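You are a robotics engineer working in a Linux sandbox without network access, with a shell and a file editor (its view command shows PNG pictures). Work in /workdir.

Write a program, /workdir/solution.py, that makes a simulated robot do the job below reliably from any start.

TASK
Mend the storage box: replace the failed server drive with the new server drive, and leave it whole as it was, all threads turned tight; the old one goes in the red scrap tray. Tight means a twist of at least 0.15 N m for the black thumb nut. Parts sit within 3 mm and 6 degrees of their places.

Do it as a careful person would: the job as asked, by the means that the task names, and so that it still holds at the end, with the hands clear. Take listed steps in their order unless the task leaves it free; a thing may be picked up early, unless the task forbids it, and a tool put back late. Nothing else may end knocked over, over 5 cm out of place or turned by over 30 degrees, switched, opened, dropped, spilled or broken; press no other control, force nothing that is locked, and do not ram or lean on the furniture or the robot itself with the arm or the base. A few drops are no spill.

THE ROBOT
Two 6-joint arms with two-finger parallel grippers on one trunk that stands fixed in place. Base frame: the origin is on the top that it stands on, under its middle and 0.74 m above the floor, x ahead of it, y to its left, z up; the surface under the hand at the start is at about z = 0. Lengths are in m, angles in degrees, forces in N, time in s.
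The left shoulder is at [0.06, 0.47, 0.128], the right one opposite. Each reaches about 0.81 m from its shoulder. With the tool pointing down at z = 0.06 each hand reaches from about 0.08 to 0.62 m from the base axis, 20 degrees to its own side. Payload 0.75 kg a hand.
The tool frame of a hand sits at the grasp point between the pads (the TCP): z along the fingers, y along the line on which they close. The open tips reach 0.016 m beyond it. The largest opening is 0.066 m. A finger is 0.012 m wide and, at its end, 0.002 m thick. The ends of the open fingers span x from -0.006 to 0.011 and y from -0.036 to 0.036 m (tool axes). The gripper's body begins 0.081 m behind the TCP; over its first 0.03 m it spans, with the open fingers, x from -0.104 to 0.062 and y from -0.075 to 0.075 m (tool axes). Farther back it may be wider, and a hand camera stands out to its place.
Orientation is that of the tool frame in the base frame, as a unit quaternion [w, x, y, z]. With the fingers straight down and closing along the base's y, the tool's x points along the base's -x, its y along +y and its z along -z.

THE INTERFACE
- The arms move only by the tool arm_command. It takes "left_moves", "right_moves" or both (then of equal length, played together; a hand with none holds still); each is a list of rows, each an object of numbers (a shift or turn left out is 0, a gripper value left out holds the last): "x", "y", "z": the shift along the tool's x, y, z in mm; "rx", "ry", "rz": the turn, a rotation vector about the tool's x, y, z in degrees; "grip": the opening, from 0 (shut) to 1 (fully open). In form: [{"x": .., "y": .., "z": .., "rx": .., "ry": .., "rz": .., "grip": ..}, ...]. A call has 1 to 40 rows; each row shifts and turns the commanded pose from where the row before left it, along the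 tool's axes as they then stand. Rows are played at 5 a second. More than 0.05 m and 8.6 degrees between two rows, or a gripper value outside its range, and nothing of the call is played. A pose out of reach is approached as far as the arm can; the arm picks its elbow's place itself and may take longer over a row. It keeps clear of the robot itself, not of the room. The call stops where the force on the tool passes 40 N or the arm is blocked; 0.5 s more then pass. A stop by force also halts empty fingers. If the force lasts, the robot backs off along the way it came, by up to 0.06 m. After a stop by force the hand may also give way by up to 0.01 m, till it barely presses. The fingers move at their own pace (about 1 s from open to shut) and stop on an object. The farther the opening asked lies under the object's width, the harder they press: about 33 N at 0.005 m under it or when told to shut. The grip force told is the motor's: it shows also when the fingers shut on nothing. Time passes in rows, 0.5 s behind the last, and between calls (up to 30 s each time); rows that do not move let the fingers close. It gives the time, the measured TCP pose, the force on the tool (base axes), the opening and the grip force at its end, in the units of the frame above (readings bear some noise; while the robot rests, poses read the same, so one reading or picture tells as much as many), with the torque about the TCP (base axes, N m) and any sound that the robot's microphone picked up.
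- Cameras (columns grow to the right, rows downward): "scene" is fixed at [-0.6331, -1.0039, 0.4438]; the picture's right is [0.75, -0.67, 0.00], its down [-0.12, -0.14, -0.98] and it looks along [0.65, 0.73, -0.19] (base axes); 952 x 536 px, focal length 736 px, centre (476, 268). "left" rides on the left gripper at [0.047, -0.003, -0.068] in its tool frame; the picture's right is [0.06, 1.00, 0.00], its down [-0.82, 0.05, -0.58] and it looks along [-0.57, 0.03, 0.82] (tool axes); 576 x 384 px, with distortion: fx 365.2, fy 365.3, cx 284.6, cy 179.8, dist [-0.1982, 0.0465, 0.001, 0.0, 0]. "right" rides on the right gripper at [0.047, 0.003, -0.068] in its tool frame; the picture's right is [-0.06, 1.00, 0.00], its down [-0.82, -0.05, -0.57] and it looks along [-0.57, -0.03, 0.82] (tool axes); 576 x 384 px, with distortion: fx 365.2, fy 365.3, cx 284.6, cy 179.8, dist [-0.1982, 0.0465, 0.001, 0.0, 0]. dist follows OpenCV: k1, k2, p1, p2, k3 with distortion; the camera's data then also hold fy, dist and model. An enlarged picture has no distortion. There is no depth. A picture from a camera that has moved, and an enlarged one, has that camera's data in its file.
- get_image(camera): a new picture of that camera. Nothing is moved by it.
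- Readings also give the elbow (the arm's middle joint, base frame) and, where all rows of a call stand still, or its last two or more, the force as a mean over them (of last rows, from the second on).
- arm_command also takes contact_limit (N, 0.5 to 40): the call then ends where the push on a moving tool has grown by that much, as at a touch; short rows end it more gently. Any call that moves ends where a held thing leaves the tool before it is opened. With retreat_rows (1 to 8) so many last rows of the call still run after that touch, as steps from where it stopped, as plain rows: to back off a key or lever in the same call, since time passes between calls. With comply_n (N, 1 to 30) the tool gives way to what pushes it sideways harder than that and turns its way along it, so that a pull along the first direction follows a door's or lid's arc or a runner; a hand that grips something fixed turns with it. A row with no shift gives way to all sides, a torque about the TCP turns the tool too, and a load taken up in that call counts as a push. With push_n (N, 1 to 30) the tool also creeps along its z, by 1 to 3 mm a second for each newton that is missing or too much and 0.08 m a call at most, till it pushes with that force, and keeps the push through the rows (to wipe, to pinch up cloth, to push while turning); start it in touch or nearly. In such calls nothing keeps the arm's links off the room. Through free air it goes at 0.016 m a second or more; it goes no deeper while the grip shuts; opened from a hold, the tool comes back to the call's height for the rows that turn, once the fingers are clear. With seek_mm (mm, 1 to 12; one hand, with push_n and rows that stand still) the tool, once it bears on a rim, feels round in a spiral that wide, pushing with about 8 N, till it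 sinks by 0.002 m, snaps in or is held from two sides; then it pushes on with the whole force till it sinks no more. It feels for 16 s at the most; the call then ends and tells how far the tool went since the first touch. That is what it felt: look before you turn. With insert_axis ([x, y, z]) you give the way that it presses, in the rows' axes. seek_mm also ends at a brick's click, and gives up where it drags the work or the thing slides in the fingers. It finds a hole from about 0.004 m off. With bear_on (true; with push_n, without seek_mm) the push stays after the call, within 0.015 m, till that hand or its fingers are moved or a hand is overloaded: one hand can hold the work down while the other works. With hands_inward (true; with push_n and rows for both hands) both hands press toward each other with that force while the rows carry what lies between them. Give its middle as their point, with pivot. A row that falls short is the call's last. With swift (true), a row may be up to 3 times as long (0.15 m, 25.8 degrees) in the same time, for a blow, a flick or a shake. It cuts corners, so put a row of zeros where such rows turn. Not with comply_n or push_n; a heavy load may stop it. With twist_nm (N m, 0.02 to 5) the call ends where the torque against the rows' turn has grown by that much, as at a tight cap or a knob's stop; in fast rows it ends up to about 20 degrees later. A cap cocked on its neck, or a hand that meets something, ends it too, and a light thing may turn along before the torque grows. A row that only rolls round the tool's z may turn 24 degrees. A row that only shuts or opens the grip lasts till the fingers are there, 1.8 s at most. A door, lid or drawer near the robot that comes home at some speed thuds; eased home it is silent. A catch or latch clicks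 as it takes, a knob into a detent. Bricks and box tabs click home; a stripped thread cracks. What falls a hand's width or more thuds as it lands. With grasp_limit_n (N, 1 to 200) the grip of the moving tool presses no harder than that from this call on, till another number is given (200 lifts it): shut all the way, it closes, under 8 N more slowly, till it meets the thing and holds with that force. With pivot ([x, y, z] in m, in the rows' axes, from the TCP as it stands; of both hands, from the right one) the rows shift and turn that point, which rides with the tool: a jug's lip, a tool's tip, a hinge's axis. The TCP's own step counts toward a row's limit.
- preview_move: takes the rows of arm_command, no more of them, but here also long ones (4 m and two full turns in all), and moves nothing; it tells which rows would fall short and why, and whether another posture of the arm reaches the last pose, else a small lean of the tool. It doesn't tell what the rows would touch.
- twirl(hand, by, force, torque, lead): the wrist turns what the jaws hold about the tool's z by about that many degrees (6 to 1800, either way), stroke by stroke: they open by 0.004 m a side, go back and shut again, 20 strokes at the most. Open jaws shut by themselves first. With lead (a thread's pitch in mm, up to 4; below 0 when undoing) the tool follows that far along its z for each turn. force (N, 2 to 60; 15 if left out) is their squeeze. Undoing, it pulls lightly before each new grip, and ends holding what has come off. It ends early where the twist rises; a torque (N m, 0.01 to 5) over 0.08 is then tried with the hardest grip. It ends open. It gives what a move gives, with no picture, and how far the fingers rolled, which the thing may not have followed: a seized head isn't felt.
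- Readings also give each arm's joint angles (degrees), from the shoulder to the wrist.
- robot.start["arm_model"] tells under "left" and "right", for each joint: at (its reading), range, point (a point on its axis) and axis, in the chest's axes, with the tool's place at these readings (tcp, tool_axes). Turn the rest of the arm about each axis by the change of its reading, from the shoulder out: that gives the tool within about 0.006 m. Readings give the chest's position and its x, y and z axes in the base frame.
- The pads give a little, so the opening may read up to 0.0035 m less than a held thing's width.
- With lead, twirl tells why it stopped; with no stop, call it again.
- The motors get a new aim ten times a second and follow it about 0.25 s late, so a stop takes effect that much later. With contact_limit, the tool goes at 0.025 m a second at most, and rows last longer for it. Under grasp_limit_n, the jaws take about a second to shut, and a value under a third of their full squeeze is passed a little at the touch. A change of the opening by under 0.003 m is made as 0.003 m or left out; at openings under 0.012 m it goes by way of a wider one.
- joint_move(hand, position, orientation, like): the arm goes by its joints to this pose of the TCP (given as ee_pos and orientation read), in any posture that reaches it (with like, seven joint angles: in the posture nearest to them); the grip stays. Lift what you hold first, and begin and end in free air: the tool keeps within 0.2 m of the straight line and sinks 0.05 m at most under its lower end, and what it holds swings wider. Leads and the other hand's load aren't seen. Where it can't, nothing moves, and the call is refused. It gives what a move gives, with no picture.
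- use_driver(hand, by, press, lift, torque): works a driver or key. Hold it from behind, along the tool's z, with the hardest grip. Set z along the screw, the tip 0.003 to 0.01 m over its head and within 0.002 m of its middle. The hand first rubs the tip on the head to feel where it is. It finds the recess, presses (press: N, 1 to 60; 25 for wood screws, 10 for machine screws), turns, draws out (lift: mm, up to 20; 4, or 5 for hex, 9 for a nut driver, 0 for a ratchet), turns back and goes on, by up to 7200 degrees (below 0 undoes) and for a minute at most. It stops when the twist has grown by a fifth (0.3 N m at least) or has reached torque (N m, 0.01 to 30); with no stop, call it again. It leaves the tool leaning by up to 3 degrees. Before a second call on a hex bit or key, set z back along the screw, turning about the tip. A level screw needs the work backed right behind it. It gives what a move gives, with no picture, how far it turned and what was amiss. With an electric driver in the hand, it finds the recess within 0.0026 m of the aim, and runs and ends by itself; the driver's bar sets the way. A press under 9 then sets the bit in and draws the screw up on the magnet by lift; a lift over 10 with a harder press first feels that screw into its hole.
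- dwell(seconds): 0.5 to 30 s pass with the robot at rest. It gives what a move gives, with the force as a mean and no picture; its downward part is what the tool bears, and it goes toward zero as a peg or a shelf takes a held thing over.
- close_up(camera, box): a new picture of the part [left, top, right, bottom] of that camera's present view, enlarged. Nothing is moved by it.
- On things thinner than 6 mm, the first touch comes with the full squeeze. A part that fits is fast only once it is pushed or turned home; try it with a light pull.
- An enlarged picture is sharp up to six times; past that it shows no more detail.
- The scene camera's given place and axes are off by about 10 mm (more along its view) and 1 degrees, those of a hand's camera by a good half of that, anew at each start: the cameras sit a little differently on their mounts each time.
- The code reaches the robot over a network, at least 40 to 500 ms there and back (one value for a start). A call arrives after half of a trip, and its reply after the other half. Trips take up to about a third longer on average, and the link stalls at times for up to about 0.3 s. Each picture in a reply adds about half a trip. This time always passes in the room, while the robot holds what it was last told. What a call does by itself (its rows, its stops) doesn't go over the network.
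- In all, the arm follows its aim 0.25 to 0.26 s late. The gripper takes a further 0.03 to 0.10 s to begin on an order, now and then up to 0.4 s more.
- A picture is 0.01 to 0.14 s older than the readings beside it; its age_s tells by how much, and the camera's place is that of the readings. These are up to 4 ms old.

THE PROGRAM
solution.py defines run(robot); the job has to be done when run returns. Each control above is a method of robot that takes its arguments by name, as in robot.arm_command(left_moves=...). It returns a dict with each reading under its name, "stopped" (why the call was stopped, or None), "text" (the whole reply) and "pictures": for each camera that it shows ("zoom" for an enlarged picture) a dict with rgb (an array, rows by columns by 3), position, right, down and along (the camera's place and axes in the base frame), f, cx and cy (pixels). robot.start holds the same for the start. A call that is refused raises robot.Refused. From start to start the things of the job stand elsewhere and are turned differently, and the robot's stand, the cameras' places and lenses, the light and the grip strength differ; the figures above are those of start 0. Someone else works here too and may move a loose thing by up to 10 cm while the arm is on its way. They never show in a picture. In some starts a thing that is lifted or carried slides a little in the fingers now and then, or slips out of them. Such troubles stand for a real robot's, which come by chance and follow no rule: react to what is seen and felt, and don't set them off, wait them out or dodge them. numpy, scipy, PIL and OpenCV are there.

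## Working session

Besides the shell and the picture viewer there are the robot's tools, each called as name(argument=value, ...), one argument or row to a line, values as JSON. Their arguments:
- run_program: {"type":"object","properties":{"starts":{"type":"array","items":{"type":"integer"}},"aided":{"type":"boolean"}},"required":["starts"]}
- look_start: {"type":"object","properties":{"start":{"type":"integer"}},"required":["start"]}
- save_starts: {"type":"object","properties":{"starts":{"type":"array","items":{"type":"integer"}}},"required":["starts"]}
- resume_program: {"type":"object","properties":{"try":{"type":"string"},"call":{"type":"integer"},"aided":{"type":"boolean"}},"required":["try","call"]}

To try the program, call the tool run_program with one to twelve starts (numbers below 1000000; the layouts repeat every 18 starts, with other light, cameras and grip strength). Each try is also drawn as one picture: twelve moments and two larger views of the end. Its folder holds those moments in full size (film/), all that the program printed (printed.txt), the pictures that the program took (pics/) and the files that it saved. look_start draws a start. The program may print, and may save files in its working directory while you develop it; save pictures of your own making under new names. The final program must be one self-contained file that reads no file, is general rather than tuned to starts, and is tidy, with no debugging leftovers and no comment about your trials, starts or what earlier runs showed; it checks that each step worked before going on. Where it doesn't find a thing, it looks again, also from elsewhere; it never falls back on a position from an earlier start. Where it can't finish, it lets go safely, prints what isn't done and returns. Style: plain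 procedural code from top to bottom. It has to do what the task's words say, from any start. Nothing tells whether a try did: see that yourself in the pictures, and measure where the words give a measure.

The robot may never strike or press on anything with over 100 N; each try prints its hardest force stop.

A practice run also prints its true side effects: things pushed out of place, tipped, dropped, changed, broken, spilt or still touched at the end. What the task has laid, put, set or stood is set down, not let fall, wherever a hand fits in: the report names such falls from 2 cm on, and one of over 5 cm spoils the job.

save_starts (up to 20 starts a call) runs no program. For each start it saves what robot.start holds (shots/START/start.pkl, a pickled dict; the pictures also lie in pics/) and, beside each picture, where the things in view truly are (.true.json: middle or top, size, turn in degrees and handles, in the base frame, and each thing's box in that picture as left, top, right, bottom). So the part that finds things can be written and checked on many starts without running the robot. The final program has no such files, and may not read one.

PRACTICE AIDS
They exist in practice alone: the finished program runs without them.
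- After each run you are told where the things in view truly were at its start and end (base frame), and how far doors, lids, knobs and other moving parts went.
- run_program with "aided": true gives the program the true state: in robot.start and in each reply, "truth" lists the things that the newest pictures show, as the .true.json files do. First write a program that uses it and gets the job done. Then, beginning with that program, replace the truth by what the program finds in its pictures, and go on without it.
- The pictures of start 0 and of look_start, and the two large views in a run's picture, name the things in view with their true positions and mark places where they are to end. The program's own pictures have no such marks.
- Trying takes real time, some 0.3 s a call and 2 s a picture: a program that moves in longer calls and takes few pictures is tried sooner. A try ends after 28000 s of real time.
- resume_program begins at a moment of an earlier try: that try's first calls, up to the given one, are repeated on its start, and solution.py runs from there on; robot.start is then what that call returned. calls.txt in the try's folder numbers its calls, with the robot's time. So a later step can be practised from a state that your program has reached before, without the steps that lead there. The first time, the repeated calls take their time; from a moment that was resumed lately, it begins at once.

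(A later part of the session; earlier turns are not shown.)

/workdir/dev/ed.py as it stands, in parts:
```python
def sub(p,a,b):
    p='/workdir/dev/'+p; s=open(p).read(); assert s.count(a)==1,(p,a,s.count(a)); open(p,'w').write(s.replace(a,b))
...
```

```bash
cd /workdir; cat dev/p6_find.py; cat dev/t_press.py dev/t_plan.py dev/t_sum.py dev/ed.py dev/build.py
```

```text
# ---------------------------------------------------------------- finding things by their colours

def colours(pic):
    """Which pixels have which colour; the black fingers give the measure for cast and brightness."""
    if "colours" not in pic:
        smooth = cv2.GaussianBlur(pic["rgb"].astype(np.float32), (0, 0), 1.2)
        r, g, b = cv2.split(np.log((smooth + 6) / (S[pic["hand"]]["black"] + 6)))
        green, warm, bright = g - (r + b) / 2, r - b, np.exp((r + g + b) / 3)
        table = (green > 0.075) & (green < 0.35) & (np.abs(warm + 0.07) < 0.2) & (bright > 1.3)
        plain = (np.abs(warm) < 0.25) & ~table
        pic["colours"] = {"table": table, "dark": plain & (bright < 2.2), "light": plain & (bright > 2.6),
                          "red": (r - g > 0.4) & (g - b < 0.25), "orange": (r - g > 0.2) & (g - b > 0.25),
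                          "blue": warm < -0.35}
    return pic["colours"]


def count_colour(pics, points, colour):
    """For each point, how many pictures show it and how many of them show the colour there."""
    views, votes = np.zeros(points.shape[:-1], np.float32), np.zeros(points.shape[:-1], np.float32)
    for pic in pics:
        u, seen = in_view(pic, apply(pic["eye"], points))
        views += seen
        votes += seen & colours(pic)[colour][u[..., 1].round().astype(int), u[..., 0].round().astype(int)]
    return views, votes


def level(z, cell):
    x, y = np.meshgrid(np.arange(AREA[0, 0], AREA[1, 0], cell), np.arange(AREA[0, 1], AREA[1, 1], cell))
    return np.dstack([x, y, np.full(x.shape, z)])


def patches(solids):
    """The coloured patches that solids show from above: colour, height, and points with weights for and against."""
    corners = np.vstack([bounds(solid) for solid in solids])
    x, y = np.meshgrid(*[np.arange(a - 0.016, b + 0.016, 0.002) for a, b in zip(corners.min(0)[:2], corners.max(0)[:2])])
    which = cast(solids, np.array([0, 0, 1000.0]), np.c_[x.ravel(), y.ravel(), np.full(x.size, -1000.0)])[1].reshape(x.shape)
    looks = [(solid[2], round(bounds(solid)[1, 2], 3)) for solid in solids]
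    found = []
    for colour, z in sorted(set(looks)):
        own = np.array([look == (colour, z) for look in looks] + [False])[which]
        strange = np.array([look[0] != colour for look in looks] + [True])[which]
        inside, outside = [a & (cv2.dilate(b.astype(np.uint8), np.ones((15, 15))) > 0) for a, b in ((own, strange), (strange, own))]
        if outside.any() and cv2.erode(own.astype(np.uint8), np.ones((2, 2))).sum() > 60:
            use = inside | outside
            found.append((colour, z, np.c_[x[use], y[use]], (inside / inside.sum() - outside / outside.sum())[use]))
    return found


def search(solids, pics, foot, cell=0.004):
    """The likeliest upright poses of the solids, standing at the height foot, each with its worth from 0 to 1."""
    layers = []
    for colour, z, points, weights in patches(solids):
        views, votes = count_colour(pics, level(foot + z, cell), colour)
        layers.append((votes / (views + min(2, len(pics) / 8)), points, weights))
    yaws, ground, worth = np.arange(-180, 0, 4), level(foot, cell), []
    for yaw in yaws:
        product = 1
        for shares, points, weights in layers:
            cells = np.round(points @ rot([0, 0, yaw])[:2, :2].T / cell).astype(int)
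            half = np.abs(cells).max()
            kernel = np.zeros((2 * half + 1, 2 * half + 1), np.float32)
            np.add.at(kernel, (cells[:, 1] + half, cells[:, 0] + half), weights)
            product = product * np.maximum(cv2.filter2D(shares, -1, kernel), 0.02)
        worth.append(product**(1 / len(layers)))
    worth, best = np.array(worth), []
    for _ in range(3):
        k, i, j = np.unravel_index(worth.argmax(), worth.shape)
        best.append((worth[k, i, j], flat(*ground[i, j, :2], yaws[k], foot)))
        alike = np.abs((yaws - yaws[k] + 90) % 180 - 90) < 30
        worth[alike[:, None, None] & (np.linalg.norm(ground - ground[i, j], axis=2) < 0.05)] = 0
    return best


def review(pics, name=None, least=0.7):
    """Go through earlier pictures with what is known now; gives the number of the part's edge points that matched."""
    matched = 0
    for pic in pics:
        note_joints(pic["hand"], pic["q"])
        found = name and see(pic, name, least)
        matched += found["count"] if found else 0
        pic["eye"] = inv(where(pic["hand"] + " camera"))
    take_reply(S["reply"])
    return matched


def shown(pic, name):
    """The share of a part that lies in a picture."""
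    return in_view(pic, apply(pic["eye"] @ where(name), lattice(assembly(name), 0.02)))[1].mean()


def identify(name, pics, feet):
    """Enter a loose part at the pose, out of those that its colours suggest, at which its edges match best."""
    if name not in S["parts"]:
        put(name, flat(9, 9, -90), FIXED)
    start = best = (40, S["x"], S["P"], S["parts"][name])
    last = where(name)
    taken = [where(n)[:3, 3] for n in S["parts"] if n != name and n.split()[0:2].count("drive") + (n in NUTS)]
    poses = sorted((found for foot in feet for found in search(assembly(name), pics, foot)), key=lambda found: -found[0])
    for worth, pose in poses[:5]:
        if worth < max(0.05, 0.5 * poses[0][0]) or any(np.linalg.norm(pose[:3, 3] - place) < 0.015 for place in taken):
            continue
        S["x"], S["P"] = start[1].copy(), start[2].copy()
        put(name, pose @ flat(0, 0, 180 * (pose[:3, 0] @ last[:3, 0] < 0)), [6, 6, 0.5, 0.2, 0.2, 4])
        matched = review(sorted(pics, key=lambda pic: -shown(pic, name)), name)
        if matched > best[0]:
            best = (matched, S["x"], S["P"], S["parts"][name])
    S["x"], S["P"], S["parts"][name] = best[1:]
    review(pics)
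    return best is not start


def dark_share(name, side, pics):
    """How much of one of a drive's broad faces looks dark; the label is bright, the back is dark."""
    face = [[0.008 * side, y, z] for y in np.linspace(-0.02, 0.02, 5) for z in np.linspace(0.06, 0.085, 5)]
    facing = [pic for pic in pics if side * unit(inv(pic["eye"] @ where(name))[:3, 3])[0] > 0.25]
    views, dark = count_colour(facing, apply(where(name), face), "dark")
    return (dark.sum() + 3) / (views.sum() + 5)


def survey_heights(pics, known):
    """The height up to which the room over each cell may be taken: a line of sight to the table proves room free."""
    heights = np.full(level(0, CELL).shape[:2], HIGHEST, np.float32)
    for z in np.linspace(HIGHEST - 0.02, 0, 14):
        views, votes = count_colour(pics, level(z, CELL), "table")
        heights[votes >= np.clip(views / 3, 1, 2)] = z
    heights = np.pad(cv2.medianBlur(heights, 3)[1:-1, 1:-1], 1, constant_values=HIGHEST)
    rows = np.flatnonzero((heights == 0).sum(1) > 20)
    heights[:rows[0] + 5] = heights[rows[-1] - 4:] = 0.001  # beside the table there is air, but nothing to stand on
    for hand in SIDE:  # an arm hides the table round its own foot
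        out = np.linalg.norm(level(0, CELL)[..., :2] - shoulder(hand)[:2], axis=2)
        heights = np.minimum(heights, np.select([out < 0.07, out < 0.16], [0.17, 0.02], HIGHEST)).astype(np.float32)
    for name, rim in known.items():
        covered = stamp(np.zeros_like(heights), MODEL[name], where(name))
        heights[widened(covered, rim) > 0] = 0
    return heights


def stamp(heights, solids, T):
    """Raise a map of heights to the solids."""
    for solid in solids:
        corners = apply(T, list(itertools.product(*bounds(solid).T)))
        cover = np.zeros_like(heights)
        hull = cv2.convexHull(np.round((corners[:, :2] - AREA[0]) / CELL).astype(np.int32))
        heights = np.maximum(heights, cv2.fillConvexPoly(cover, hull, float(corners[:, 2].max())))
    return heights


def widened(heights, rim):
    size = 2 * round(rim / CELL) + 1
    return cv2.dilate(heights, cv2.getStructuringElement(cv2.MORPH_ELLIPSE, (size, size)))
from t_plan import *
def one(arg):
    k,bay=arg; setup(k); log=[]
    for name in NUTS+('hood','bridge','bar'):
        if name=='bridge': uncover('bridge','bar',*BAYS)
        hand,_=kfetch(name,(),log); drop(hand,name,free_spot(hand,name))
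    b=BAYS[bay]; del S['parts'][b]; S['seat']['old drive']=S['seat']['new drive']=S['seat'][b]; put('old drive',S['seat'][b],SEATED,'chassis')
    c=choose_grasp('old drive',where('old drive'),tray_spots()) or choose_grasp('old drive',where('old drive'))
    at(c[0],where('old drive')@c[1]); t=time.time(); L=[]; core.trace=lambda *a:L.append(a[1]); f=pressing_pose(OTHER[c[0]]); t=time.time()-t
    r=None
    if f is not None: r=bool(route(OTHER[c[0]],run_up(f)[0]))
    return '%2d b%d %s t%.0f %.1fs '%(k,bay,c[0][0],np.degrees(np.arccos(-c[1][2,2])),t)+(L[-1]+' route %s'%r if L else 'NONE')
if __name__=='__main__':
    with Pool(2) as P: R=P.map(one,[(k,b) for k in range(18) for b in range(4)],1)
    print('\n'.join(R))
# offline: kinematic walk through the job on all layouts; usage t_plan.py [layouts]
import sys; sys.path.insert(0,'/workdir/dev')
from core import *
import core, glob
from t_map import mapimg
from multiprocessing import Pool
RUNS={0:'033_start0',1:'033_start1',2:'037_start20',3:'036_start3',4:'033_start4',5:'033_start5',6:'037_start6',7:'036_start7',8:'036_start8',9:'037_start9',10:'036_start10',
 11:'037_start11',12:'037_start12',13:'037_start13',14:'037_start14',15:'037_start15',16:'037_start16',17:'037_start17'}
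def setup(k):
    run=RUNS[k]; cks=sorted(int(f.split('_')[-1][:-4]) for f in glob.glob('/workdir/runs/%s/ck_*'%run)); restore(None,run,cks[1])
    S.setdefault('running',{}); S.setdefault('barred',[])
    f='/workdir/dev/maps/%d.npy'%k
    if os.path.exists(f): S['heights']=np.load(f)
    else:
        pics=[]
        for n in range(5,29):
            p=pickle.load(open('/workdir/runs/%s/pic%03d.pkl'%(run,n),'rb'))[0]; p['rgb']=cv2.imdecode(p.pop('png'),1)
            note_joints(p['hand'],p['q']); p['eye']=inv(where(p['hand']+' camera')); S[p['hand']]['width']=0.066; mask_picture(p); pics.append(p)
        S['heights']=survey_heights(pics,{"chassis": 0.04, "tray": 0.02, "holder": 0.03}); np.save(f,S['heights'])
    for h in SIDE: at(h,rest_pose(h))
def at(h,T): S[h]['q']=readings_for(h,T)
def grab(hand,name,hold,lift):
    T=raised(where(name)@hold,lift); at(hand,T); put(name,inv(hold),FIXED,hand)
def drop(hand,name,pose,owner=None):
    put(name,pose,FIXED,owner); at(hand,rest_pose(hand))
def way(hand,name,pose,log):
    if not route(hand,carrying(name,pose)): log.append('NOWAY '+name)
def kfetch(name,goals,log):
    for k in range(2):
        lift=GRIP[name]['lift'] if S['parts'][name]['owner'] else 0.04
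        c=choose_grasp(name,where(name),goals)
        if c: grab(c[0],name,c[1],lift); return c[0],c[2]
        c=choose_grasp(name,where(name))
        if not c: break
        grab(c[0],name,c[1],lift); p=free_spot(c[0],name,goals); drop(c[0],name,p); log.append('relay '+name+brief(p))
    raise Trouble(name+' out of reach')
def robust(name,rng,n=24):
    p0=where(name); space=terrain(0.003,[name]); pts=lattice(MODEL[name],0.01); ok=[]
    for _ in range(400):
        a,r=rng.uniform(0,6.283),rng.uniform(0.04,0.1); p=frame([r*np.cos(a),r*np.sin(a),0])@p0
        if under(space,apply(p,pts)).max()>0: continue
        put(name,p,FIXED); ok.append(bool(choose_grasp(name,p)))
        if '-v' in sys.argv and not ok[-1]:
            mg=max(min(margin(h,p@w),margin(h,raised(p@w,.05))) for h in SIDE for w,_ in holds(name,True)); print('   ',name,brief(p0),'->',brief(p),'r %.2f'%min(np.linalg.norm(p[:2,3]-shoulder(h)[:2]) for h in SIDE),'margin %.0f'%mg)
        if len(ok)>=n: break
    put(name,p0,FIXED); return np.mean(ok) if ok else 1
def walk(arg):
    k,bay=arg; setup(k); log=[]; rb={}; rng=np.random.default_rng(1); im=None; t=time.time(); hands=''
    try:
        for name in NUTS+('hood','bridge','bar'):
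            if name=='bridge': uncover('bridge','bar',*BAYS)
            hand,_=kfetch(name,(),log); hands+=hand[0]; drop(hand,name,free_spot(hand,name))
        b=BAYS[bay]; del S['parts'][b]; S['seat']['old drive']=S['seat']['new drive']=S['seat'][b]; put('old drive',S['seat'][b],SEATED,'chassis')
        hand,spot=kfetch('old drive',tray_spots(),log); way(hand,'old drive',raised(spot,.05),log); drop(hand,'old drive',spot); hands+=' '+hand[0]
        im=mapimg(); cv2.putText(im,str(k),(20,30),0,1,(255,255,255),2)
        for name in ('new drive','bar','bridge','hood')+NUTS:
            if name!='new drive' and ROB: t0=time.time(); rb[name]=robust(name,rng); t+=time.time()-t0
            hand,g=kfetch(name,[seat_of(name)@flat(0,0,y) for y in (range(0,360,60) if name in NUTS else [0])],log); hands+=hand[0]
            way(hand,name,raised(g,GRIP[name]['lift']),log); drop(hand,name,S['seat'][name],'chassis')
    except Trouble as e: log.append('FAIL '+str(e))
    return '%2d b%d %s %3.0fs %s %s'%(k,bay,hands,time.time()-t,' '.join('%.2f'%v for v in rb.values()),' | '.join(log)),im,list(rb.values())
ROB='-n' not in sys.argv
if __name__=='__main__':
    os.makedirs('/workdir/dev/maps',exist_ok=True)
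    ks=[int(a) for a in sys.argv[1:] if a[0]!='-'] or range(18)
    jobs=[(k,b) for k in ks for b in (range(4) if '-b' in sys.argv else [k%4])]
    with Pool(os.cpu_count()) as P: R=P.map(walk,jobs,1)
    for r in R: print(r[0])
    rb=[r[2] for r in R if len(r[2])==5]
    if rb: print('robust',np.round(np.mean(rb,0)*100),len(rb))
    ims=[r[1] for r in R if r[1] is not None][:18]; ims+=[ims[0]*0]*(-len(ims)%6)
    cv2.imwrite('/workdir/pics/a.png',cv2.resize(np.vstack([np.hstack(ims[i:i+6]) for i in range(0,len(ims),6)]),None,fx=.7,fy=.7,interpolation=cv2.INTER_AREA))
# summary of runs: troubles, stops, wiggles, twists, worst truth errors
import sys,re,glob
for d in sorted(sum([glob.glob('/workdir/runs/%s*'%a) for a in sys.argv[1:]],[])):
    try: L=open(d+'/trace.txt').read().split('\n')
    except Exception: continue
    out=[]; st=None; feels={}; tw={}; push=[]; stops=[]; rej=0
    for l in L:
        m=re.search(r'==== STEP (\d+)',l)
        if m: st=int(m.group(1))
        if 'feel_about' in l: feels[st]=feels.get(st,0)+1
        if re.match(r'\s*twist',l): a=l.split(); tw.setdefault(st,[]).append('%s:%s:%s'%(a[3],a[4],a[6]))
        if re.match(r'\s*push',l): push.append(l.split()[1])
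        if 'STOPPED' in l and 'changed by as much' not in l: stops.append('s%d %s'%(st,re.sub(r'stopped in row|; the comm.*','',l.strip())[:90]))
        if 'TROUBLE' in l: out.append('s%d %s'%(st,l.strip()[8:70]))
    print(d.split('/')[-1],'feels',{k:v for k,v in feels.items() if v>1 or k>13},'push',push[-1:],'tw',[' '.join(v[-3:]) for v in tw.values()])
    for s in stops+out: print('     ',s)
def sub(p,a,b):
    p='/workdir/dev/'+p; s=open(p).read(); assert s.count(a)==1,(p,a,s.count(a)); open(p,'w').write(s.replace(a,b))
def cut(p,a,b,new):
    p='/workdir/dev/'+p; s=open(p).read(); assert s.count(a)==1,(p,a,s.count(a)); i=s.index(a); j=s.index(b,i) if b else len(s); open(p,'w').write(s[:i]+new+s[j:])
import glob,re,sys
s=''.join(open(f).read() for f in sorted(glob.glob('/workdir/dev/p[0-9]_*.py')))
s=''.join(l for l in s.splitlines(True) if not re.match(r'\s*trace\(',l))
s=re.sub(r'\n{4,}','\n\n\n',s)
open(sys.argv[1] if len(sys.argv)>1 else '/workdir/solution.py','w').write(s); print(len(s.splitlines()),'lines')
```

```bash
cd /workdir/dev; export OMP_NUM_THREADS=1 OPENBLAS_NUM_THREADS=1
python3 -c "
from ed import *
sub('p7_plan.py','range(90 * s - 150, 90 * s - 29, 15)','range(90 * s + 30, 90 * s + 151, 15)')
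"; time python3 t_press.py | awk '{print}' | cut -c1-120
```

```text
 0 b0 l t0 0.9s lev 0.99 free 0.013 reach 27 yaw 180 lean 45 turn 0 x 17 y 24 route True
 0 b1 l t0 0.7s lev 0.98 free 0.006 reach 35 yaw 210 lean 45 turn 0 x 53 y 24 route True
 0 b2 l t0 0.6s lev 0.78 free 0.034 reach 31 yaw 195 lean 60 turn 0 x 108 y -24 route True
 0 b3 l t0 0.5s lev 1.17 free 0.018 reach 27 yaw 180 lean 60 turn 180 x 108 y 24 route True
 1 b0 l t0 1.0s lev 0.99 free 0.021 reach 6 yaw 165 lean 60 turn 0 x 17 y -24 route True
 1 b1 l t20 0.8s lev 0.98 free 0.019 reach 34 yaw 210 lean 45 turn 90 x 53 y 24 route True
 1 b2 r t0 1.2s lev 0.98 free 0.024 reach 35 yaw 330 lean 60 turn 180 x -54 y 24 route True
 1 b3 r t0 1.4s lev 0.99 free 0.024 reach 33 yaw 330 lean 60 turn 180 x -18 y 24 route True
 2 b0 r t20 0.7s lev 1.17 free 0.027 reach 22 yaw -45 lean 60 turn 180 x -108 y 24 route True
 2 b1 r t20 0.8s lev 1.17 free 0.006 reach 37 yaw 285 lean 60 turn 180 x -54 y 24 route True
 2 b2 r t20 1.1s lev 0.98 free 0.027 reach 22 yaw 315 lean 60 turn 180 x -54 y 24 route True
 2 b3 r t20 1.3s lev 0.99 free 0.027 reach 23 yaw 315 lean 60 turn 180 x -18 y 24 route True
 3 b0 l t0 0.7s lev 0.99 free 0.024 reach 21 yaw 210 lean 60 turn 180 x 17 y 24 route True
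 3 b1 l t0 0.6s lev 0.98 free 0.014 reach 29 yaw 195 lean 60 turn 90 x 53 y 24 route True
 3 b2 l t0 0.5s lev 0.78 free 0.034 reach 23 yaw 195 lean 60 turn 0 x 108 y -24 route True
 3 b3 l t0 0.5s lev 1.17 free 0.026 reach 9 yaw 180 lean 70 turn 180 x 108 y -24 route True
 4 b0 l t10 1.2s lev 0.99 free 0.023 reach 18 yaw 240 lean 60 turn 180 x 17 y 24 route True
 4 b1 l t10 0.9s lev 0.98 free 0.021 reach 14 yaw 240 lean 60 turn 0 x 53 y 24 route True
 4 b2 l t10 0.8s NONE
 4 b3 l t10 0.8s lev 0.99 free 0.007 reach 42 yaw 270 lean 60 turn 180 x -18 y 24 route True
 5 b0 l t0 1.0s lev 0.99 free 0.013 reach 19 yaw 180 lean 45 turn 0 x 17 y 24 route True
 5 b1 l t0 0.8s lev 0.98 free 0.007 reach 40 yaw 210 lean 45 turn 0 x 53 y 24 route True
 5 b2 r t30 0.9s lev 0.56 free 0.062 reach 18 yaw -30 lean 60 turn 90 x -108 y -24 route True
 5 b3 r t30 1.1s lev 0.77 free 0.032 reach 35 yaw 330 lean 60 turn 0 x -54 y 24 route True
 6 b0 l t0 1.0s lev 0.99 free 0.013 reach 22 yaw 180 lean 45 turn 0 x 17 y -24 route True
 6 b1 l t0 0.8s lev 0.98 free 0.007 reach 34 yaw 210 lean 45 turn 0 x 53 y 24 route True
 6 b2 l t0 0.6s lev 0.78 free 0.034 reach 14 yaw 165 lean 60 turn 0 x 108 y 24 route True
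 6 b3 r t0 1.3s lev 0.99 free 0.024 reach 23 yaw 330 lean 60 turn 180 x -18 y 24 route True
 7 b0 l t0 1.1s lev 0.99 free 0.019 reach 25 yaw 150 lean 60 turn 0 x 17 y -24 route True
 7 b1 l t0 0.8s lev 0.98 free 0.024 reach 31 yaw 150 lean 60 turn 180 x 53 y -24 route True
 7 b2 l t0 0.7s NONE
 7 b3 l t20 0.6s NONE
 8 b0 l t10 1.1s lev 0.99 free 0.024 reach 19 yaw 150 lean 60 turn 0 x 17 y -24 route True
 8 b1 r t0 0.8s lev 0.78 free 0.031 reach 15 yaw -30 lean 60 turn 180 x -108 y -24 route True
 8 b2 r t0 1.0s lev 0.98 free 0.024 reach 18 yaw 330 lean 60 turn 180 x -54 y 24 route True
 8 b3 r t0 1.4s lev 0.99 free 0.024 reach 17 yaw 330 lean 60 turn 180 x -18 y 24 route True
 9 b0 l t0 1.3s lev 0.99 free 0.024 reach 34 yaw 210 lean 60 turn 180 x 17 y 24 route True
 9 b1 l t20 1.1s lev 0.98 free 0.029 reach 29 yaw 210 lean 60 turn 180 x 53 y 24 route True
 9 b2 r t30 1.1s lev 0.98 free 0.032 reach 28 yaw 330 lean 60 turn 180 x -54 y 24 route True
 9 b3 r t30 1.5s lev 0.99 free 0.029 reach 12 yaw 45 lean 45 turn 90 x -18 y -24 route True
10 b0 l t0 1.2s lev 0.99 free 0.020 reach 28 yaw 225 lean 60 turn 180 x 17 y 24 route True
10 b1 l t0 0.9s lev 0.98 free 0.011 reach 13 yaw 240 lean 60 turn 90 x 53 y 24 route True
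10 b2 l t30 0.8s lev 1.17 free 0.011 reach 13 yaw 240 lean 60 turn 180 x 53 y 24 route True
10 b3 r t30 1.4s lev 0.99 free 0.026 reach 6 yaw 30 lean 45 turn 90 x -18 y -24 route True
11 b0 r t20 0.4s NONE
11 b1 r t20 0.4s lev 0.78 free 0.017 reach 21 yaw -60 lean 70 turn 0 x -108 y 24 route True
11 b2 r t20 0.8s lev 0.98 free 0.025 reach 18 yaw 300 lean 60 turn 180 x -54 y 24 route True
11 b3 r t20 1.0s lev 0.99 free 0.025 reach 21 yaw 300 lean 60 turn 180 x -18 y 24 route True
12 b0 l t0 1.1s lev 0.99 free 0.024 reach 6 yaw 150 lean 60 turn 180 x 17 y -24 route True
12 b1 l t10 0.9s lev 0.98 free 0.026 reach 11 yaw 150 lean 60 turn 180 x 53 y -24 route True
12 b2 r t0 1.0s lev 0.98 free 0.024 reach 18 yaw 330 lean 60 turn 180 x -54 y 24 route True
12 b3 r t0 1.3s lev 0.99 free 0.024 reach 17 yaw 330 lean 60 turn 180 x -18 y 24 route True
13 b0 l t10 1.2s lev 0.99 free 0.026 reach 30 yaw 210 lean 60 turn 180 x 17 y 24 route True
13 b1 l t20 0.9s lev 0.98 free 0.029 reach 32 yaw 210 lean 60 turn 180 x 53 y 24 route True
13 b2 l t20 0.7s lev 0.78 free 0.044 reach 35 yaw 240 lean 60 turn 90 x 108 y 24 route True
13 b3 l t30 0.8s lev 1.17 free 0.025 reach 32 yaw 240 lean 60 turn 270 x 108 y 24 route True
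14 b0 l t10 1.0s lev 0.99 free 0.022 reach 6 yaw 195 lean 60 turn 270 x 17 y 24 route True
14 b1 l t20 0.8s NONE
14 b2 r t30 1.2s lev 0.98 free 0.032 reach 31 yaw 330 lean 60 turn 180 x -54 y 24 route True
14 b3 r t30 1.3s lev 0.99 free 0.032 reach 30 yaw 330 lean 60 turn 180 x -18 y 24 route True
15 b0 l t10 1.2s lev 0.99 free 0.024 reach 28 yaw 210 lean 60 turn 0 x 17 y 24 route True
15 b1 l t10 0.9s lev 0.98 free 0.024 reach 26 yaw 210 lean 60 turn 0 x 53 y 24 route True
15 b2 l t20 0.8s lev 0.78 free 0.032 reach 8 yaw 210 lean 60 turn 270 x 108 y -24 route True
15 b3 l t30 1.0s lev 1.17 free 0.017 reach 4 yaw 195 lean 60 turn 0 x 108 y 24 route True
16 b0 r t20 0.7s lev 1.17 free 0.028 reach 20 yaw 0 lean 70 turn 180 x -108 y 24 route True
16 b1 r t20 0.8s lev 0.78 free 0.034 reach 23 yaw -15 lean 60 turn 0 x -108 y -24 route True
16 b2 r t20 0.8s lev 0.56 free 0.070 reach 23 yaw -15 lean 60 turn 0 x -108 y -24 route True
16 b3 r t20 1.3s lev 0.77 free 0.032 reach 20 yaw 30 lean 60 turn 0 x -54 y -24 route True
17 b0 l t0 1.0s lev 0.99 free 0.019 reach 30 yaw 210 lean 60 turn 0 x 17 y 24 route True
17 b1 l t10 0.8s lev 0.98 free 0.024 reach 25 yaw 210 lean 60 turn 0 x 53 y 24 route True
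17 b2 l t20 0.7s NONE
17 b3 l t30 0.8s lev 0.77 free 0.030 reach 22 yaw 255 lean 45 turn 90 x -54 y 24 route True
real	0m55.728s
user	1m47.972s
sys	0m0.299s
```

```bash
cd /workdir; grep -n "STEP 9" -A45 runs/037_start20/trace.txt | cut -c1-190 | head -90
```

```text
362: ==== STEP 9 scrapping the failed drive #315 t683
363- > locate tray #315
364-  = travel right (260 -460 320 y-177 t0) -> None [-0.6 -1.7 -0.2] F[ 0.2  0.2 -1.1] w65.9 #316
365-  = travel left (197 105 161 y-140 t5) -> None [ 2.9  1.3 -5.3] F[-0.5 -0.1  0.1] w65.9 #317
366-  pic 69 l tray 0.92 n181 [-0.3 -0.4 -0.5  0.1  0.1 -0.2] 
367- > fetch old drive . #318
368-  = choose_grasp old drive (224 -128 16 y-58 t0) -> right (0 0 96 y-90 t20) (209 127 4 y0 t0)  #318
369-  > locate old drive right #318
370-   = travel left (260 460 320 y177 t0) -> None [-0.   1.3 -2.4] F[-0.6 -0.3 -0.2] w65.9 #319
371-   = travel right (306 -194 236 y-40 t25) -> None [ 1.6 -2.  -5. ] F[-0.6 -1.1 -1.3] w65.9 #320
372-   pic 70 r chassis 0.82 n792 [ 0.7  1.1  0.8 -0.3 -0.3  0.5] 
373-  = choose_grasp old drive (225 -127 16 y-57 t0) -> right (0 0 96 y-90 t20) (209 127 4 y0 t0)  #321
374-  > pick right old drive (0 0 96 y-90 t20) #321
375-   > reach_for right old drive (0 0 96 y-90 t20) #321
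376-     = line right (225 -126 162 y-147 t20) -> None [0.3 1.8 1.1] F[-0.3  1.5  0.9] w23.7 #323
377-    = travel right (225 -126 162 y-147 t20) -> None [0.3 1.8 1.1] F[-0.3  1.5  0.9] w23.7 #323
378-    pic 71 r chassis 0.90 n724 [ 0.2 -1.5 -0.6 -0.2 -0.1 -0.5] 
379-    pic 71 r old drive 0.94 n134 [-0.   0.3  0.  -0.  -0.  -0.1] 
380-    = line right (224 -127 134 y-147 t20) -> None [-0.8 -1.  -0.9] F[ 0.5  1.4 -0.2] w23.7 #325
381-    = settle right . -> 0.9924 [-0.8 -1.  -0.9 -0.2  0.3  0. ] #325
382-    pic 72 r chassis 0.83 n632 [-0.2 -0.5 -0.1 -0.   0.1  0. ] 
383-    pic 72 r old drive 0.95 n222 [-0.   0.4 -0.2 -0.  -0.  -0. ] 
384-    = line right (224 -127 112 y-147 t20) -> None [-0.2  1.3 -0.2] F[-0.2  1.1 -0.5] w23.7 #327
385-    = settle right . -> 0.7162 [ 0.2 -0.7 -0.3 -0.4  0.2 -0. ] #329
386-    pic 73 r chassis 0.73 n445 [-0.1  0.3 -0.6  0.1 -0.1 -0.2] 
387-    pic 73 r old drive 0.93 n251 [ 0.  -0.3  0.1  0.   0.   0.1] 
388-   = close_on right old drive -> None F[0.4 0.9 1.9] w14.6 #331
389-   = line right (225 -126 127 y-147 t20) -> None [ -2.9  -7.2 -14.8] F[  0.7   1.4 -17. ] w14.6 #332
390-   = line right (225 -126 132 y-147 t20) -> None [ -3.8  -8.9 -18.6] F[ -0.2   0.4 -20. ] w14.6 #333
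391-   = line right (225 -126 137 y-147 t20) -> None [ -5.1  -9.6 -22.5] F[ -1.3  -0.6 -21.7] w14.6 #334
392-   = line right (225 -126 112 y-147 t20) -> None [ -2.4 -11.    0.1] F[ -6.9 -15.7   9.2] w14.6 #335
393-   > let_go right old drive chassis #335
394-    = line right (224 -132 157 y-148 t19) -> None [-1.5 -5.6 -1.7] F[ 1.   2.1 -0.1] w24.5 #337
395- TROUBLE the old drive doesn't come free
396- TRUTH trouble chassis[ 5 13 -1] hood[3 2 0] bridge[3 2 0] bar[4 2 0] tray[ 1  2 -1] old drive[3 2 0] new drive[4 2 0] left nut[ 3  1 -1] right nut[4 3 0]
397- > free_hands #338
398-   = line right (222 -138 206 y-148 t18) -> None [ 0.  -2.3 -2.2] F[-0.7  0.1 -1.6] w32.5 #340
399-  = travel right (260 -460 320 y-177 t0) -> None [-2.1 -2.1  1. ] F[-0.9 -0.1 -0.7] w65.9 #341
400: ==== STEP 9 scrapping the failed drive #341 t749
401- > locate tray #341
402-  = travel left (292 190 161 y40 t5) -> None [ 3.6  2.7 -3. ] F[0.  1.  0.3] w65.9 #342
403-  pic 74 l tray 0.83 n157 [ 0.9 -0.8 -0.4 -0.1  0.1 -0. ] 
404- > fetch old drive . #343
405-  = choose_grasp old drive (221 -141 16 y-58 t2) -> right (0 0 96 y-90 t20) (209 126 4 y0 t0)  #343
406-  > locate old drive right #343
407-   = travel left (260 460 320 y177 t0) -> None [-2.6  0.1 -2.1] F[-1.1 -0.2 -1.5] w65.9 #344
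408-   = travel right (223 -186 270 y-80 t5) -> None [ 1.5 -1.2 -2.7] F[0.6 1.1 1.9] w65.9 #345
409-   pic 75 r chassis 0.71 n598 [ 8.1 -8.3 -0.1 -0.  -0.3 -1.2] REJECTED
410-   = travel right (328 -157 235 y-20 t25) -> None [ 0.9  1.4 -1.4] F[-3.2 -1.5 -2.1] w65.9 #347
411-   pic 76 r chassis 0.68 n583 [ 8.5 -8.1 -0.8  0.2  0.1 -1.4] REJECTED
412-   > identify chassis . 0 #348
413-    pic 75 r chassis 0.71 n598 [ 3.4 -4.5 -0.3 -0.  -0.7  1.3] 
414-    pic 76 r chassis 0.68 n583 [ 0.9  0.6 -0.7  0.3  0.2 -0.2] REJECTED
415-  = choose_grasp old drive (217 -151 16 y-60 t2) -> right (0 0 96 y-90 t20) (209 126 4 y0 t0)  #348
416-  > pick right old drive (0 0 96 y-90 t20) #348
417-   > reach_for right old drive (0 0 96 y-90 t20) #348
418-     = line right (218 -148 162 y-149 t19) -> None [ 0.7 -0.7  2. ] F[ 0.  -1.  -0.8] w24.3 #350
419-    = travel right (218 -148 162 y-149 t19) -> None [ 0.7 -0.7  2. ] F[ 0.  -1.  -0.8] w24.3 #350
420-    pic 77 r chassis 0.74 n597 [ 1.  -0.3 -0.4 -0.2  0.2  0.1] 
421-    pic 77 r old drive 0.87 n167 [-8.2 -0.4  0.2  0.2 -2.2  0.9] 
422-    = line right (214 -142 134 y-147 t19) -> None [ 1.  -0.3  0.1] F[0.7 0.8 1.2] w24.3 #352
423-    = settle right . -> 0.9791 [ 1.  -0.3  0.1 -0.  -0.1 -0.2] #352
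424-    pic 78 r chassis 0.55 n375 [-0.  -0.2  0.3  0.   0.2  0.1] REJECTED
425-    pic 78 r old drive 0.91 n232 [-0.1  7.2  0.8  0.4  0.2  0.1] 
426-    = line right (220 -139 113 y-147 t19) -> None [-0.3  1.4  0.1] F[-0.5  1.4  0.3] w24.3 #354
427-    = settle right . -> 0.877 [-0.9 -0.6 -0.2 -0.5 -0.1 -0.3] #356
428-    pic 79 r chassis 0.44 n260 [-5.6 -2.9 -0.7  0.1  0.3  0.1] REJECTED
429-    pic 79 r old drive 0.88 n234 [ 0.   1.4 -0.7  0.5  0.5 -0.1] 
430-   = close_on right old drive -> None F[ 0.3  2.  -0.7] w14.7 #358
431-   = line right (218 -139 127 y-147 t19) -> None [ -3.3  -5.9 -14.5] F[  1.    0.8 -16.4] w15.0 #359
432-   = line right (218 -139 132 y-147 t19) -> None [ -3.7  -6.2 -17. ] F[ -0.3   1.6 -19.2] w14.7 #360
433-   = line right (218 -139 137 y-147 t19) -> None [ -4.4  -6.3 -18.3] F[  1.3   2.2 -15.6] w14.6 #361
434-   = line right (218 -139 112 y-147 t19) -> None [ -1.9 -11.2   1.1] F[ -8.2 -15.5  12.7] w15.0 #362
435-   > let_go right old drive chassis #362
436-    = line right (219 -144 159 y-148 t19) -> None [-2.6 -5.9  0.1] F[-0.7  0.4  0. ] w24.2 #364
437- TROUBLE the old drive doesn't come free
438- TRUTH trouble chassis[ 9 17 -1] at [0.207, -0.137, 0.079] hood[3 2 0] bridge[3 2 0] bar[4 2 0] tray[ 1  1 -1] old drive[ 3 -1  1] new drive[4 2 0] left nut[ 3  1 -1] right nut[4 3 0]
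439- > free_hands #365
440-   = line right (217 -149 186 y-148 t18) -> None [-1.1 -3.4 -1.7] F[-0.6 -0.8 -1.2] w32.2 #367
441-  = travel right (260 -460 320 y-177 t0) -> None [-0.5 -1.8  0.9] F[0.8 2.5 1.6] w65.9 #368
442: ==== STEP 9 scrapping the failed drive #368 t817
443- > locate tray #368
444-  = travel left (292 189 161 y40 t5) -> None [ 1.8  4.4 -3.9] F[-1.5  1.  -0.3] w65.9 #369
445-  pic 80 l tray 0.84 n161 [ 0.   0.  -0.2 -0.2  0.1 -0. ] 
446- > fetch old drive . #370
447-  = choose_grasp old drive (219 -158 18 y-60 t5) -> right (0 0 96 y-90 t20) (209 126 4 y0 t0)  #370
448-  > locate old drive right #370
449-   = travel left (260 460 320 y177 t0) -> None [-0.3 -2.5 -0.3] F[-1.2  0.9 -1.5] w65.9 #371
450-   = travel right (306 -202 236 y-40 t25) -> None [-0.1  0.5 -4.3] F[0.9 0.9 1.1] w65.9 #372
451-   pic 81 r chassis 0.58 n521 [ -4.2 -11.5  -0.2   0.   -0.2  -1.1] REJECTED
```

```bash
cd /workdir; grep -h -o "heard:.*" runs/03[3-8]*/trace.txt | cut -c1-80 | sort | uniq -c; grep -c "pop" runs/03[3-8]*/trace.txt | tr '\n' ' '; echo; grep -h "push " runs/03[3-8]*/trace.txt | grep -v STOP | cut -c1-130 | tail -42
```

```text
     20 heard: pop
      1 heard: pop | stops so far: 1, the hardest at 43 N
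     18 heard: snap
runs/033_start0/trace.txt:1 runs/033_start1/trace.txt:1 runs/033_start3/trace.txt:0 runs/033_start4/trace.txt:1 runs/033_start5/trace.txt:1 runs/033_start7/trace.txt:1 runs/034_start0/trace.txt:0 runs/035_start0/trace.txt:0 runs/036_start10/trace.txt:1 runs/036_start3/trace.txt:1 runs/036_start6/trace.txt:1 runs/036_start7/trace.txt:1 runs/036_start8/trace.txt:1 runs/036_start9/trace.txt:1 runs/037_start11/trace.txt:1 runs/037_start12/trace.txt:1 runs/037_start13/trace.txt:1 runs/037_start14/trace.txt:1 runs/037_start15/trace.txt:1 runs/037_start16/trace.txt:1 runs/037_start17/trace.txt:1 runs/037_start20/trace.txt:1 runs/037_start6/trace.txt:1 runs/037_start9/trace.txt:1 runs/038_start0/trace.txt:0 
 push 12 [-1.  -0.1  1.  -0.   0.4 -0.1] [0.6, -0.6, 8.5] 
 push 18 [-0.3 -0.4  0.9 -0.   0.4 -0.1] [0.3, -0.3, 13.9] 
 push 24 [-0.  -0.6  0.8 -0.1  0.3 -0.1] [-1.1, -0.2, 21.6] 
 push 30 [-0.3 -0.  -0.1 -0.1  0.3 -0.1] [1.9, 0.1, 24.4]  snap
 push 12 [-0.6  0.5  1.   0.1  0.2  0. ] [-0.1, -1.9, 9.9] 
 push 18 [-0.1  1.  -0.   0.2  0.1  0.1] [0.4, -0.5, 13.9]  snap
 push 12 [ 0.3 -0.3  0.8  0.2  0.2 -0.2] [-0.1, 0.4, 9.8] 
 push 18 [-0.2  0.4 -0.1  0.1  0.3 -0.2] [-0.3, 2.7, 13.5]  snap
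 push 12 [-1.   0.4  0.9  0.1  0.3 -0.2] [1.6, 4.1, 10.1] 
 push 18 [-0.8  0.2  0.8  0.1  0.3 -0.1] [2.0, 1.9, 14.7] 
 push 24 [-0.5  0.3  0.7  0.1  0.2  0.1] [-0.3, -2.0, 18.4] 
 push 30 [-1.2  0.3 -0.2  0.1  0.4 -0. ] [2.3, 5.1, 24.6]  snap
 push 12 [-0.3  1.1  0.9  0.2 -0.2 -0. ] [0.7, 0.6, 10.9] 
 push 18 [-0.4  1.1  0.8  0.2 -0.1 -0.1] [-0.8, 0.7, 16.6] 
 push 24 [-0.3  1.1  0.5  0.2 -0.1 -0.3] [-0.4, -0.3, 23.1] 
 push 30 [ 0.2  0.3 -0.5  0.1 -0.1 -0.3] [-0.8, -1.7, 24.9]  snap
 push 12 [ 0.6  1.4  0.9  0.1  0.  -0. ] [0.4, 1.9, 10.5] 
 push 18 [ 0.3  1.3 -0.2  0.2  0.1 -0. ] [0.3, 1.1, 13.0]  snap
 push 12 [-0.8  1.4 -0.4  0.2  0.2 -0.2] [0.9, 3.3, 8.5]  snap
 push 12 [-0.3  0.8  0.7  0.   0.2 -0.1] [0.5, 0.1, 8.9] 
 push 18 [-0.3  0.2 -0.4 -0.1  0.1 -0. ] [-0.2, -0.7, 12.8]  snap
 push 12 [ 0.5  0.1 -0.3  0.  -0.2 -0.2] [0.4, -2.1, 9.9]  snap
 push 12 [ 0.4  0.4  1.   0.1 -0.1  0. ] [-0.9, -0.8, 12.4] 
 push 18 [ 0.2  0.5  0.9  0.1 -0.   0.1] [-0.9, -1.1, 15.7] 
 push 24 [ 0.1  0.4  0.8  0.1 -0.   0.1] [-0.2, 0.9, 23.0] 
 push 30 [ 0.7 -0.6 -0.3 -0.1 -0.1 -0.3] [1.7, 1.9, 26.1]  snap
 push 12 [-0.5  1.3  1.   0.2  0.3  0.1] [-0.6, -3.2, 8.6] 
 push 18 [-0.4  1.2  0.9  0.2  0.3  0.1] [0.3, 0.3, 15.9] 
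 push 24 [0.3 0.4 0.1 0.1 0.1 0.1] [0.4, 0.3, 21.1]  snap
 push 12 [ 0.7  1.3 -0.3  0.2 -0.2  0.1] [1.5, 0.9, 9.4] 
 push 18 [ 1.6  0.4 -1.8  0.1 -0.3 -0.2] [0.7, -0.1, 14.0]  snap
 push 12 [ 0.1  0.2  0.3  0.1 -0.1  0.2] [0.9, -0.5, 9.5]  snap
 push 12 [0.8 1.  1.  0.1 0.1 0. ] [0.0, 0.2, 10.3] 
 push 18 [ 0.8  0.9  1.   0.1  0.2 -0. ] [0.3, 0.3, 15.9] 
 push 24 [ 0.9  0.9  0.9  0.1  0.2 -0.1] [1.9, 1.5, 21.3] 
 push 30 [ 0.9  0.7  0.8  0.1  0.2 -0.1] [2.2, 1.8, 26.5] 
 push 35 [-0.4  0.9 -0.2  0.   0.5 -0.1] [2.5, 3.0, 29.8]  snap
 push 12 [-0.7 -0.2  1.9 -0.   0.2 -0.1] [-0.2, 0.5, 12.4] 
 push 18 [-1.  -0.5  0.8 -0.1  0.2 -0. ] [-0.7, 0.0, 14.5]  snap
 push 12 [ 0.9  1.3  0.5  0.1 -0.1  0.3] [0.1, 0.4, 12.7] 
 push 18 [ 1.2  1.4 -0.6  0.2 -0.3 -0.2] [1.1, 0.7, 13.7]  snap
 push 12 [ 0.6 -0.4  0.1 -0.1 -0.2 -0.2] [0.0, 1.7, 7.2]  snap
```

```bash
cd /workdir; grep -n "STEP 14" -A150 runs/037_start9/trace.txt | cut -c1-170 | sed -n 1,5p;  grep -n "STEP 14" -A400 runs/037_start6/trace.txt | cut -c1-150 | sed -n 28,150p
```

```text
735: ==== STEP 14 tightening the left nut #565 t1185
736- > start_nut left nut #565
737-  > fetch left nut . #565
738-   = choose_grasp left nut (350 130 0 y-0 t0) -> left (0 0 20 y180 t0) (240 27 151 y-107 t0)  #565
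739-   > locate left nut left #565
700-    = check_hold left nut . -> None off seat [ -23.1  180.  -109.5   -0.    -0.6   73.5] #518
701-   = line left (289 149 187 y-180 t0) -> None [ 0.2  1.1 -0.9] F[ 1.4 -1.8  1.2] w22.7 #519
702-  = travel left (123 76 197 y-111 t0) -> None [ 2.2 -0.3 -0.1] F[ 0.1 -1.3 -0.4] w22.7 #520
703-   pic 133 l left nut 0.73 n64 [ 0.  -0.1 -0.1  0.  -0.1 -0. ] 
704-   pic 133 l left nut 0.73 n64 [ 0.  -0.1 -0.1 -0.  -0.1  0. ] 
705-   pic 133 l chassis 1.00 n56 [-0.5 -0.5 -0.2 -0.   0.1  0.1] 
706-  = check_hold left nut . -> None off seat [  1.4   2.9  25.9   0.6  -1.1 142.1] #521
707-  = line left (123 76 181 y-111 t0) -> None [-1.2 -0.8  0.5] F[ 0.4 -2.  -0.3] w22.7 #522
708-  = settle left . -> 0.4338 [ 0.1  0.3 -0.1 -0.  -0.3  0.2] #523
709-  = line left (123 76 177 y-111 t0) -> None [-0.4 -0.8  0.8] F[ 0.7 -1.7  1. ] w22.7 #524
710-  nut down [  0.   -1.3   4.7   0.2   0.2 142.6] [0.7, -1.9, 1.0]
711-   pull 2 [-0.  0. -0.] [0.4, -2.6, -5.1]
712-   pull 2 [-0.  0. -0.] [0.5, -2.9, -6.0]
713-   pull 3 [-0.  0. -0.] [1.2, -2.7, -5.3]
714-   pull 3 [-0.  0. -0.] [0.8, -2.8, -7.4]
715-   pull 3 [-0.  0.  0.] [-0.2, 0.5, -8.9]
716-  = comes_off left -> False F[ 0.   0.4 -3.9] w21.2 #532
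717- = settle left . -> 0.5491 [-0.4 -0.4 -0.1 -0.1 -0.1 -0.2] #535
718- = close_on left left nut -> None F[-1.1  0.1 -0.2] w22.6 #536
719- twist left nut 0 100 0.05 0.00 w 0.0226
720- twist left nut 0 200 0.06 0.01 w 0.0226
721- twist left nut 0 300 0.09 0.03 w 0.0226
722- = settle left . -> 0.8071 [-0.6 -0.4  0.2 -0.1 -0.1 -1.1] #541
723- = close_on left left nut -> None F[ 0.8 -3.3  0. ] w22.4 #542
724- twist left nut 1 100 0.08 0.01 w 0.0224
725- twist left nut 1 200 0.08 0.00 w 0.0224
726- twist left nut 1 300 0.09 0.01 w 0.0216
727- = settle left . -> 0.589 [ 0.1 -0.1  0.6 -0.1 -0.2 -0.9] #547
728- = close_on left left nut -> None F[ 0.9 -0.2 -0.5] w21.8 #548
729- twist left nut 2 100 0.10 0.02 w 0.0215
730- twist left nut 2 200 0.07 -0.01 w 0.0215
731- twist left nut 2 300 0.08 0.00 w 0.0215
732- = settle left . -> 0.9474 [-0.7  0.8 -0.2  0.2 -0.1  0.2] #555
733- = close_on left left nut -> None F[ 0.6 -1.9 -0.2] w22.7 #556
734- twist left nut 3 100 0.07 -0.01 w 0.0227
735- twist left nut 3 200 0.11 0.03 w 0.0227
736- twist left nut 3 300 0.10 0.02 w 0.0227
737- = settle left . -> 0.9496 [-0.2 -0.1  0.9 -0.1 -0.3 -0.1] #562
738- = close_on left left nut -> None F[0.3 2.3 0.7] w22.4 #563
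739- twist left nut 4 100 0.09 0.01 w 0.0224
740- twist left nut 4 200 0.09 0.01 w 0.0222
741- twist left nut 4 300 0.06 -0.02 w 0.0222
742- = settle left . -> 0.5204 [ 0.  -0.   0.4 -0.3  0.3  0.7] #571
743- = close_on left left nut -> None F[-0.5  0.6 -0.1] w21.5 #572
744- twist left nut 5 30 0.09 0.01 w 0.0215
745- twist left nut 5 60 0.06 -0.02 w 0.0215
746- twist left nut 5 90 0.06 -0.02 w 0.0215
747- twist left nut 5 120 0.09 0.01 w 0.0215
748- twist left nut 5 150 0.08 0.00 w 0.0215
749- twist left nut 5 180 0.12 0.04 w 0.0213
750- twist left nut 5 210 0.03 -0.05 w 0.0213
751- twist left nut 5 240 0.07 -0.01 w 0.0213
752- twist left nut 5 270 0.08 0.00 w 0.0213
753- twist left nut 5 300 0.10 0.02 w 0.0213
754- = settle left . -> 0.6851 [ 0.4 -0.3  0.7 -0.3 -0.1  0.4] #585
755- = close_on left left nut -> None F[-0.9  2.5  0.1] w22.7 #586
756- twist left nut 6 30 0.09 0.01 w 0.0227
757- twist left nut 6 60 0.11 0.03 w 0.0227
758- twist left nut 6 90 0.11 0.03 w 0.0227
759- twist left nut 6 120 0.10 0.02 w 0.0227
760- twist left nut 6 150 0.08 -0.00 w 0.0227
761- twist left nut 6 180 0.09 0.01 w 0.0227
762- twist left nut 6 210 0.16 0.08 w 0.0227
763- twist left nut 6 220 0.23 0.15 w 0.0227
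764- twist left nut 6 230 0.20 0.12 w 0.0227
765- twist left nut 6 240 0.08 -0.00 w 0.0216
766- twist left nut 6 250 0.20 0.12 w 0.0212
767- twist left nut 6 260 0.20 0.12 w 0.0213
768- twist left nut 6 270 0.25 0.17 w 0.0211
769- twist left nut 6 280 0.18 0.09 w 0.0194
770- twist left nut 6 290 0.28 0.20 w 0.0186
771- TROUBLE the fingers have come off the left nut
772- TRUTH trouble chassis[5 0 0] hood[4 0 0] bridge[ 5 -1  1] tray[-1  0 -1] old drive[1 0 0] left nut[ 2 -1  1] right nut[3 0 0]
773- > free_hands #603
774-   = line left (128 71 226 y-49 t2) -> None [-2.   3.4 -0.8] F[ 0.1 -0.8  0.2] w25.7 #605
775-  = travel left (260 460 320 y177 t0) -> None [-0.8  2.2 -0.3] F[-1.1  0.4 -0.4] w65.7 #607
776: ==== STEP 14 tightening the left nut #607 t1332
777- = choose_grasp left nut (123 76 152 y-73 t0) -> left (0 0 20 y180 t0) (123 76 152 y-73 t0)  #607
778- > locate left nut left #607
779-  = travel left (199 87 350 y60 t5) -> None [ 1.1 -2.9 -3.8] F[-3.2  5.  -5. ] w65.7 #608
780-  pic 134 l chassis 0.86 n191 [-0.9 -2.6  0.7 -0.1 -0.4 -1.4] 
781- = choose_grasp left nut (123 78 152 y-75 t0) -> left (0 0 20 y180 t0) (123 78 152 y-75 t0)  #609
782- > reach_for left left nut (0 0 20 y-36 t0) #609
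783-  = travel left (123 78 221 y-111 t0) -> None [ 0.6 -0.5 -1.3] F[ 0.1  1.9 -1.2] w39.6 #610
784-  pic 135 l chassis 0.95 n157 [-0.7 -0.4 -1.1 -0.1 -0.2  0.1] 
785-  pic 135 l left nut 0.89 n74 [-0.2  0.1  0.1  0.1  0.  -0. ] 
786-  = line left (123 79 193 y-111 t0) -> None [-1.1 -1.2  1. ] F[-0.7 -3.   2.1] w39.6 #612
787-  = settle left . -> 0.7226 [-0.6  0.7  0.9  0.1  0.   0. ] #613
788-  pic 136 l chassis 0.93 n179 [-0.3 -0.4 -0.2 -0.1 -0.   0. ] 
789-  pic 136 l left nut 0.85 n89 [-0.1  0.   0.1  0.1  0.1 -0. ] 
790-  = line left (122 80 171 y-111 t0) -> None [-0.1  0.  -2.1] F[ 0.4 -0.4 -0.3] w39.6 #615
791-  = settle left . -> 0.3502 [-0.   0.   0.4 -0.1  0.   0. ] #617
792-  pic 137 l chassis 0.83 n165 [ 0.5 -0.  -0.  -0.1 -0.2  0.1] 
793-  pic 137 l left nut 0.74 n97 [-0.1  0.  -0.   0.1  0.1 -0. ] 
794- = settle left . -> 0.5314 [-0.3  0.4  0.5 -0.1 -0.   0.2] #620
795- = close_on left left nut -> None F[ 0.9 -0.9  0.1] w21.8 #621
796- twist left nut 0 30 0.35 0.27 w 0.0227
797- twist left nut 0 40 0.11 0.03 w 0.0217
798- = settle left . -> 0.8649 [-0.2  0.7  0.4  0.   0.3  0.5] #627
799- = close_on left left nut -> None F[ 1.  -2.3 -0.6] w22.4 #628
800- twist left nut 1 30 0.42 0.34 w 0.0216
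801- = line left (124 80 211 y-140 t0) -> None [-0.   0.2  1. ] F[ 0.6 -1.2  0.6] w39.6 #631
802- > confirm_seat left nut . #631
803-  pic 138 l chassis 0.95 n149 [ 0.1  0.3 -0.1  0.1 -0.1 -0.2] 
804-  pic 138 l left nut 0.93 n82 [-0.1 -0.1  0.2  0.6  0.4 -0. ] 
805- TRUTH step chassis[3 3 0] hood[ 3  3 -1] tray[-1  0 -1] old drive[1 0 0] left nut[2 2 1] right nut[3 0 0]
806- CHECKPOINT call 633
807- ==== STEP 15 tightening the right nut #633 t1376
808- > start_nut right nut #633
809-  > fetch right nut . #633
810-   = choose_grasp right nut (309 -28 0 y30 t0) -> right (0 0 20 y180 t0) (170 -94 151 y-75 t0)  #633
811-   > locate right nut right #633
812-     = line left (123 81 226 y-140 t0) -> None [-0.6  2.  -2.2] F[ 0.4 -1.  -0.2] w39.6 #634
813-    = travel left (260 460 320 y177 t0) -> None [-0.5  1.3 -2.7] F[-0.1  0.5 -0.1] w65.7 #635
814-     = line right (323 -21 173 y40 t15) -> None [-0.5 -0.5 -6.3] F[ 1.5  2.2 -0.5] w66.0 #638
815-    = travel right (323 -21 173 y40 t15) -> None [-0.5 -0.5 -6.3] F[ 1.5  2.2 -0.5] w66.0 #638
816-    pic 139 r right nut 0.87 n40 [-0.8  1.1  0.2  0.   0.   0. ] 
817-   = choose_grasp right nut (308 -28 0 y30 t0) -> right (0 0 20 y180 t0) (170 -94 151 y-75 t0)  #639
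818-   > pick right right nut (0 0 20 y180 t0) #639
819-    > reach_for right right nut (0 0 20 y180 t0) #639
820-      = line right (308 -28 70 y-150 t0) -> None [-1.3 -2.7 -0.5] F[-2.8 -4.7 -0.3] w40.0 #641
821-     = travel right (308 -28 70 y-150 t0) -> None [-1.3 -2.7 -0.5] F[-2.8 -4.7 -0.3] w40.0 #641
822-     pic 140 r right nut 0.89 n64 [ 1.   0.1  1.1  0.  -0.1  0. ] 
```

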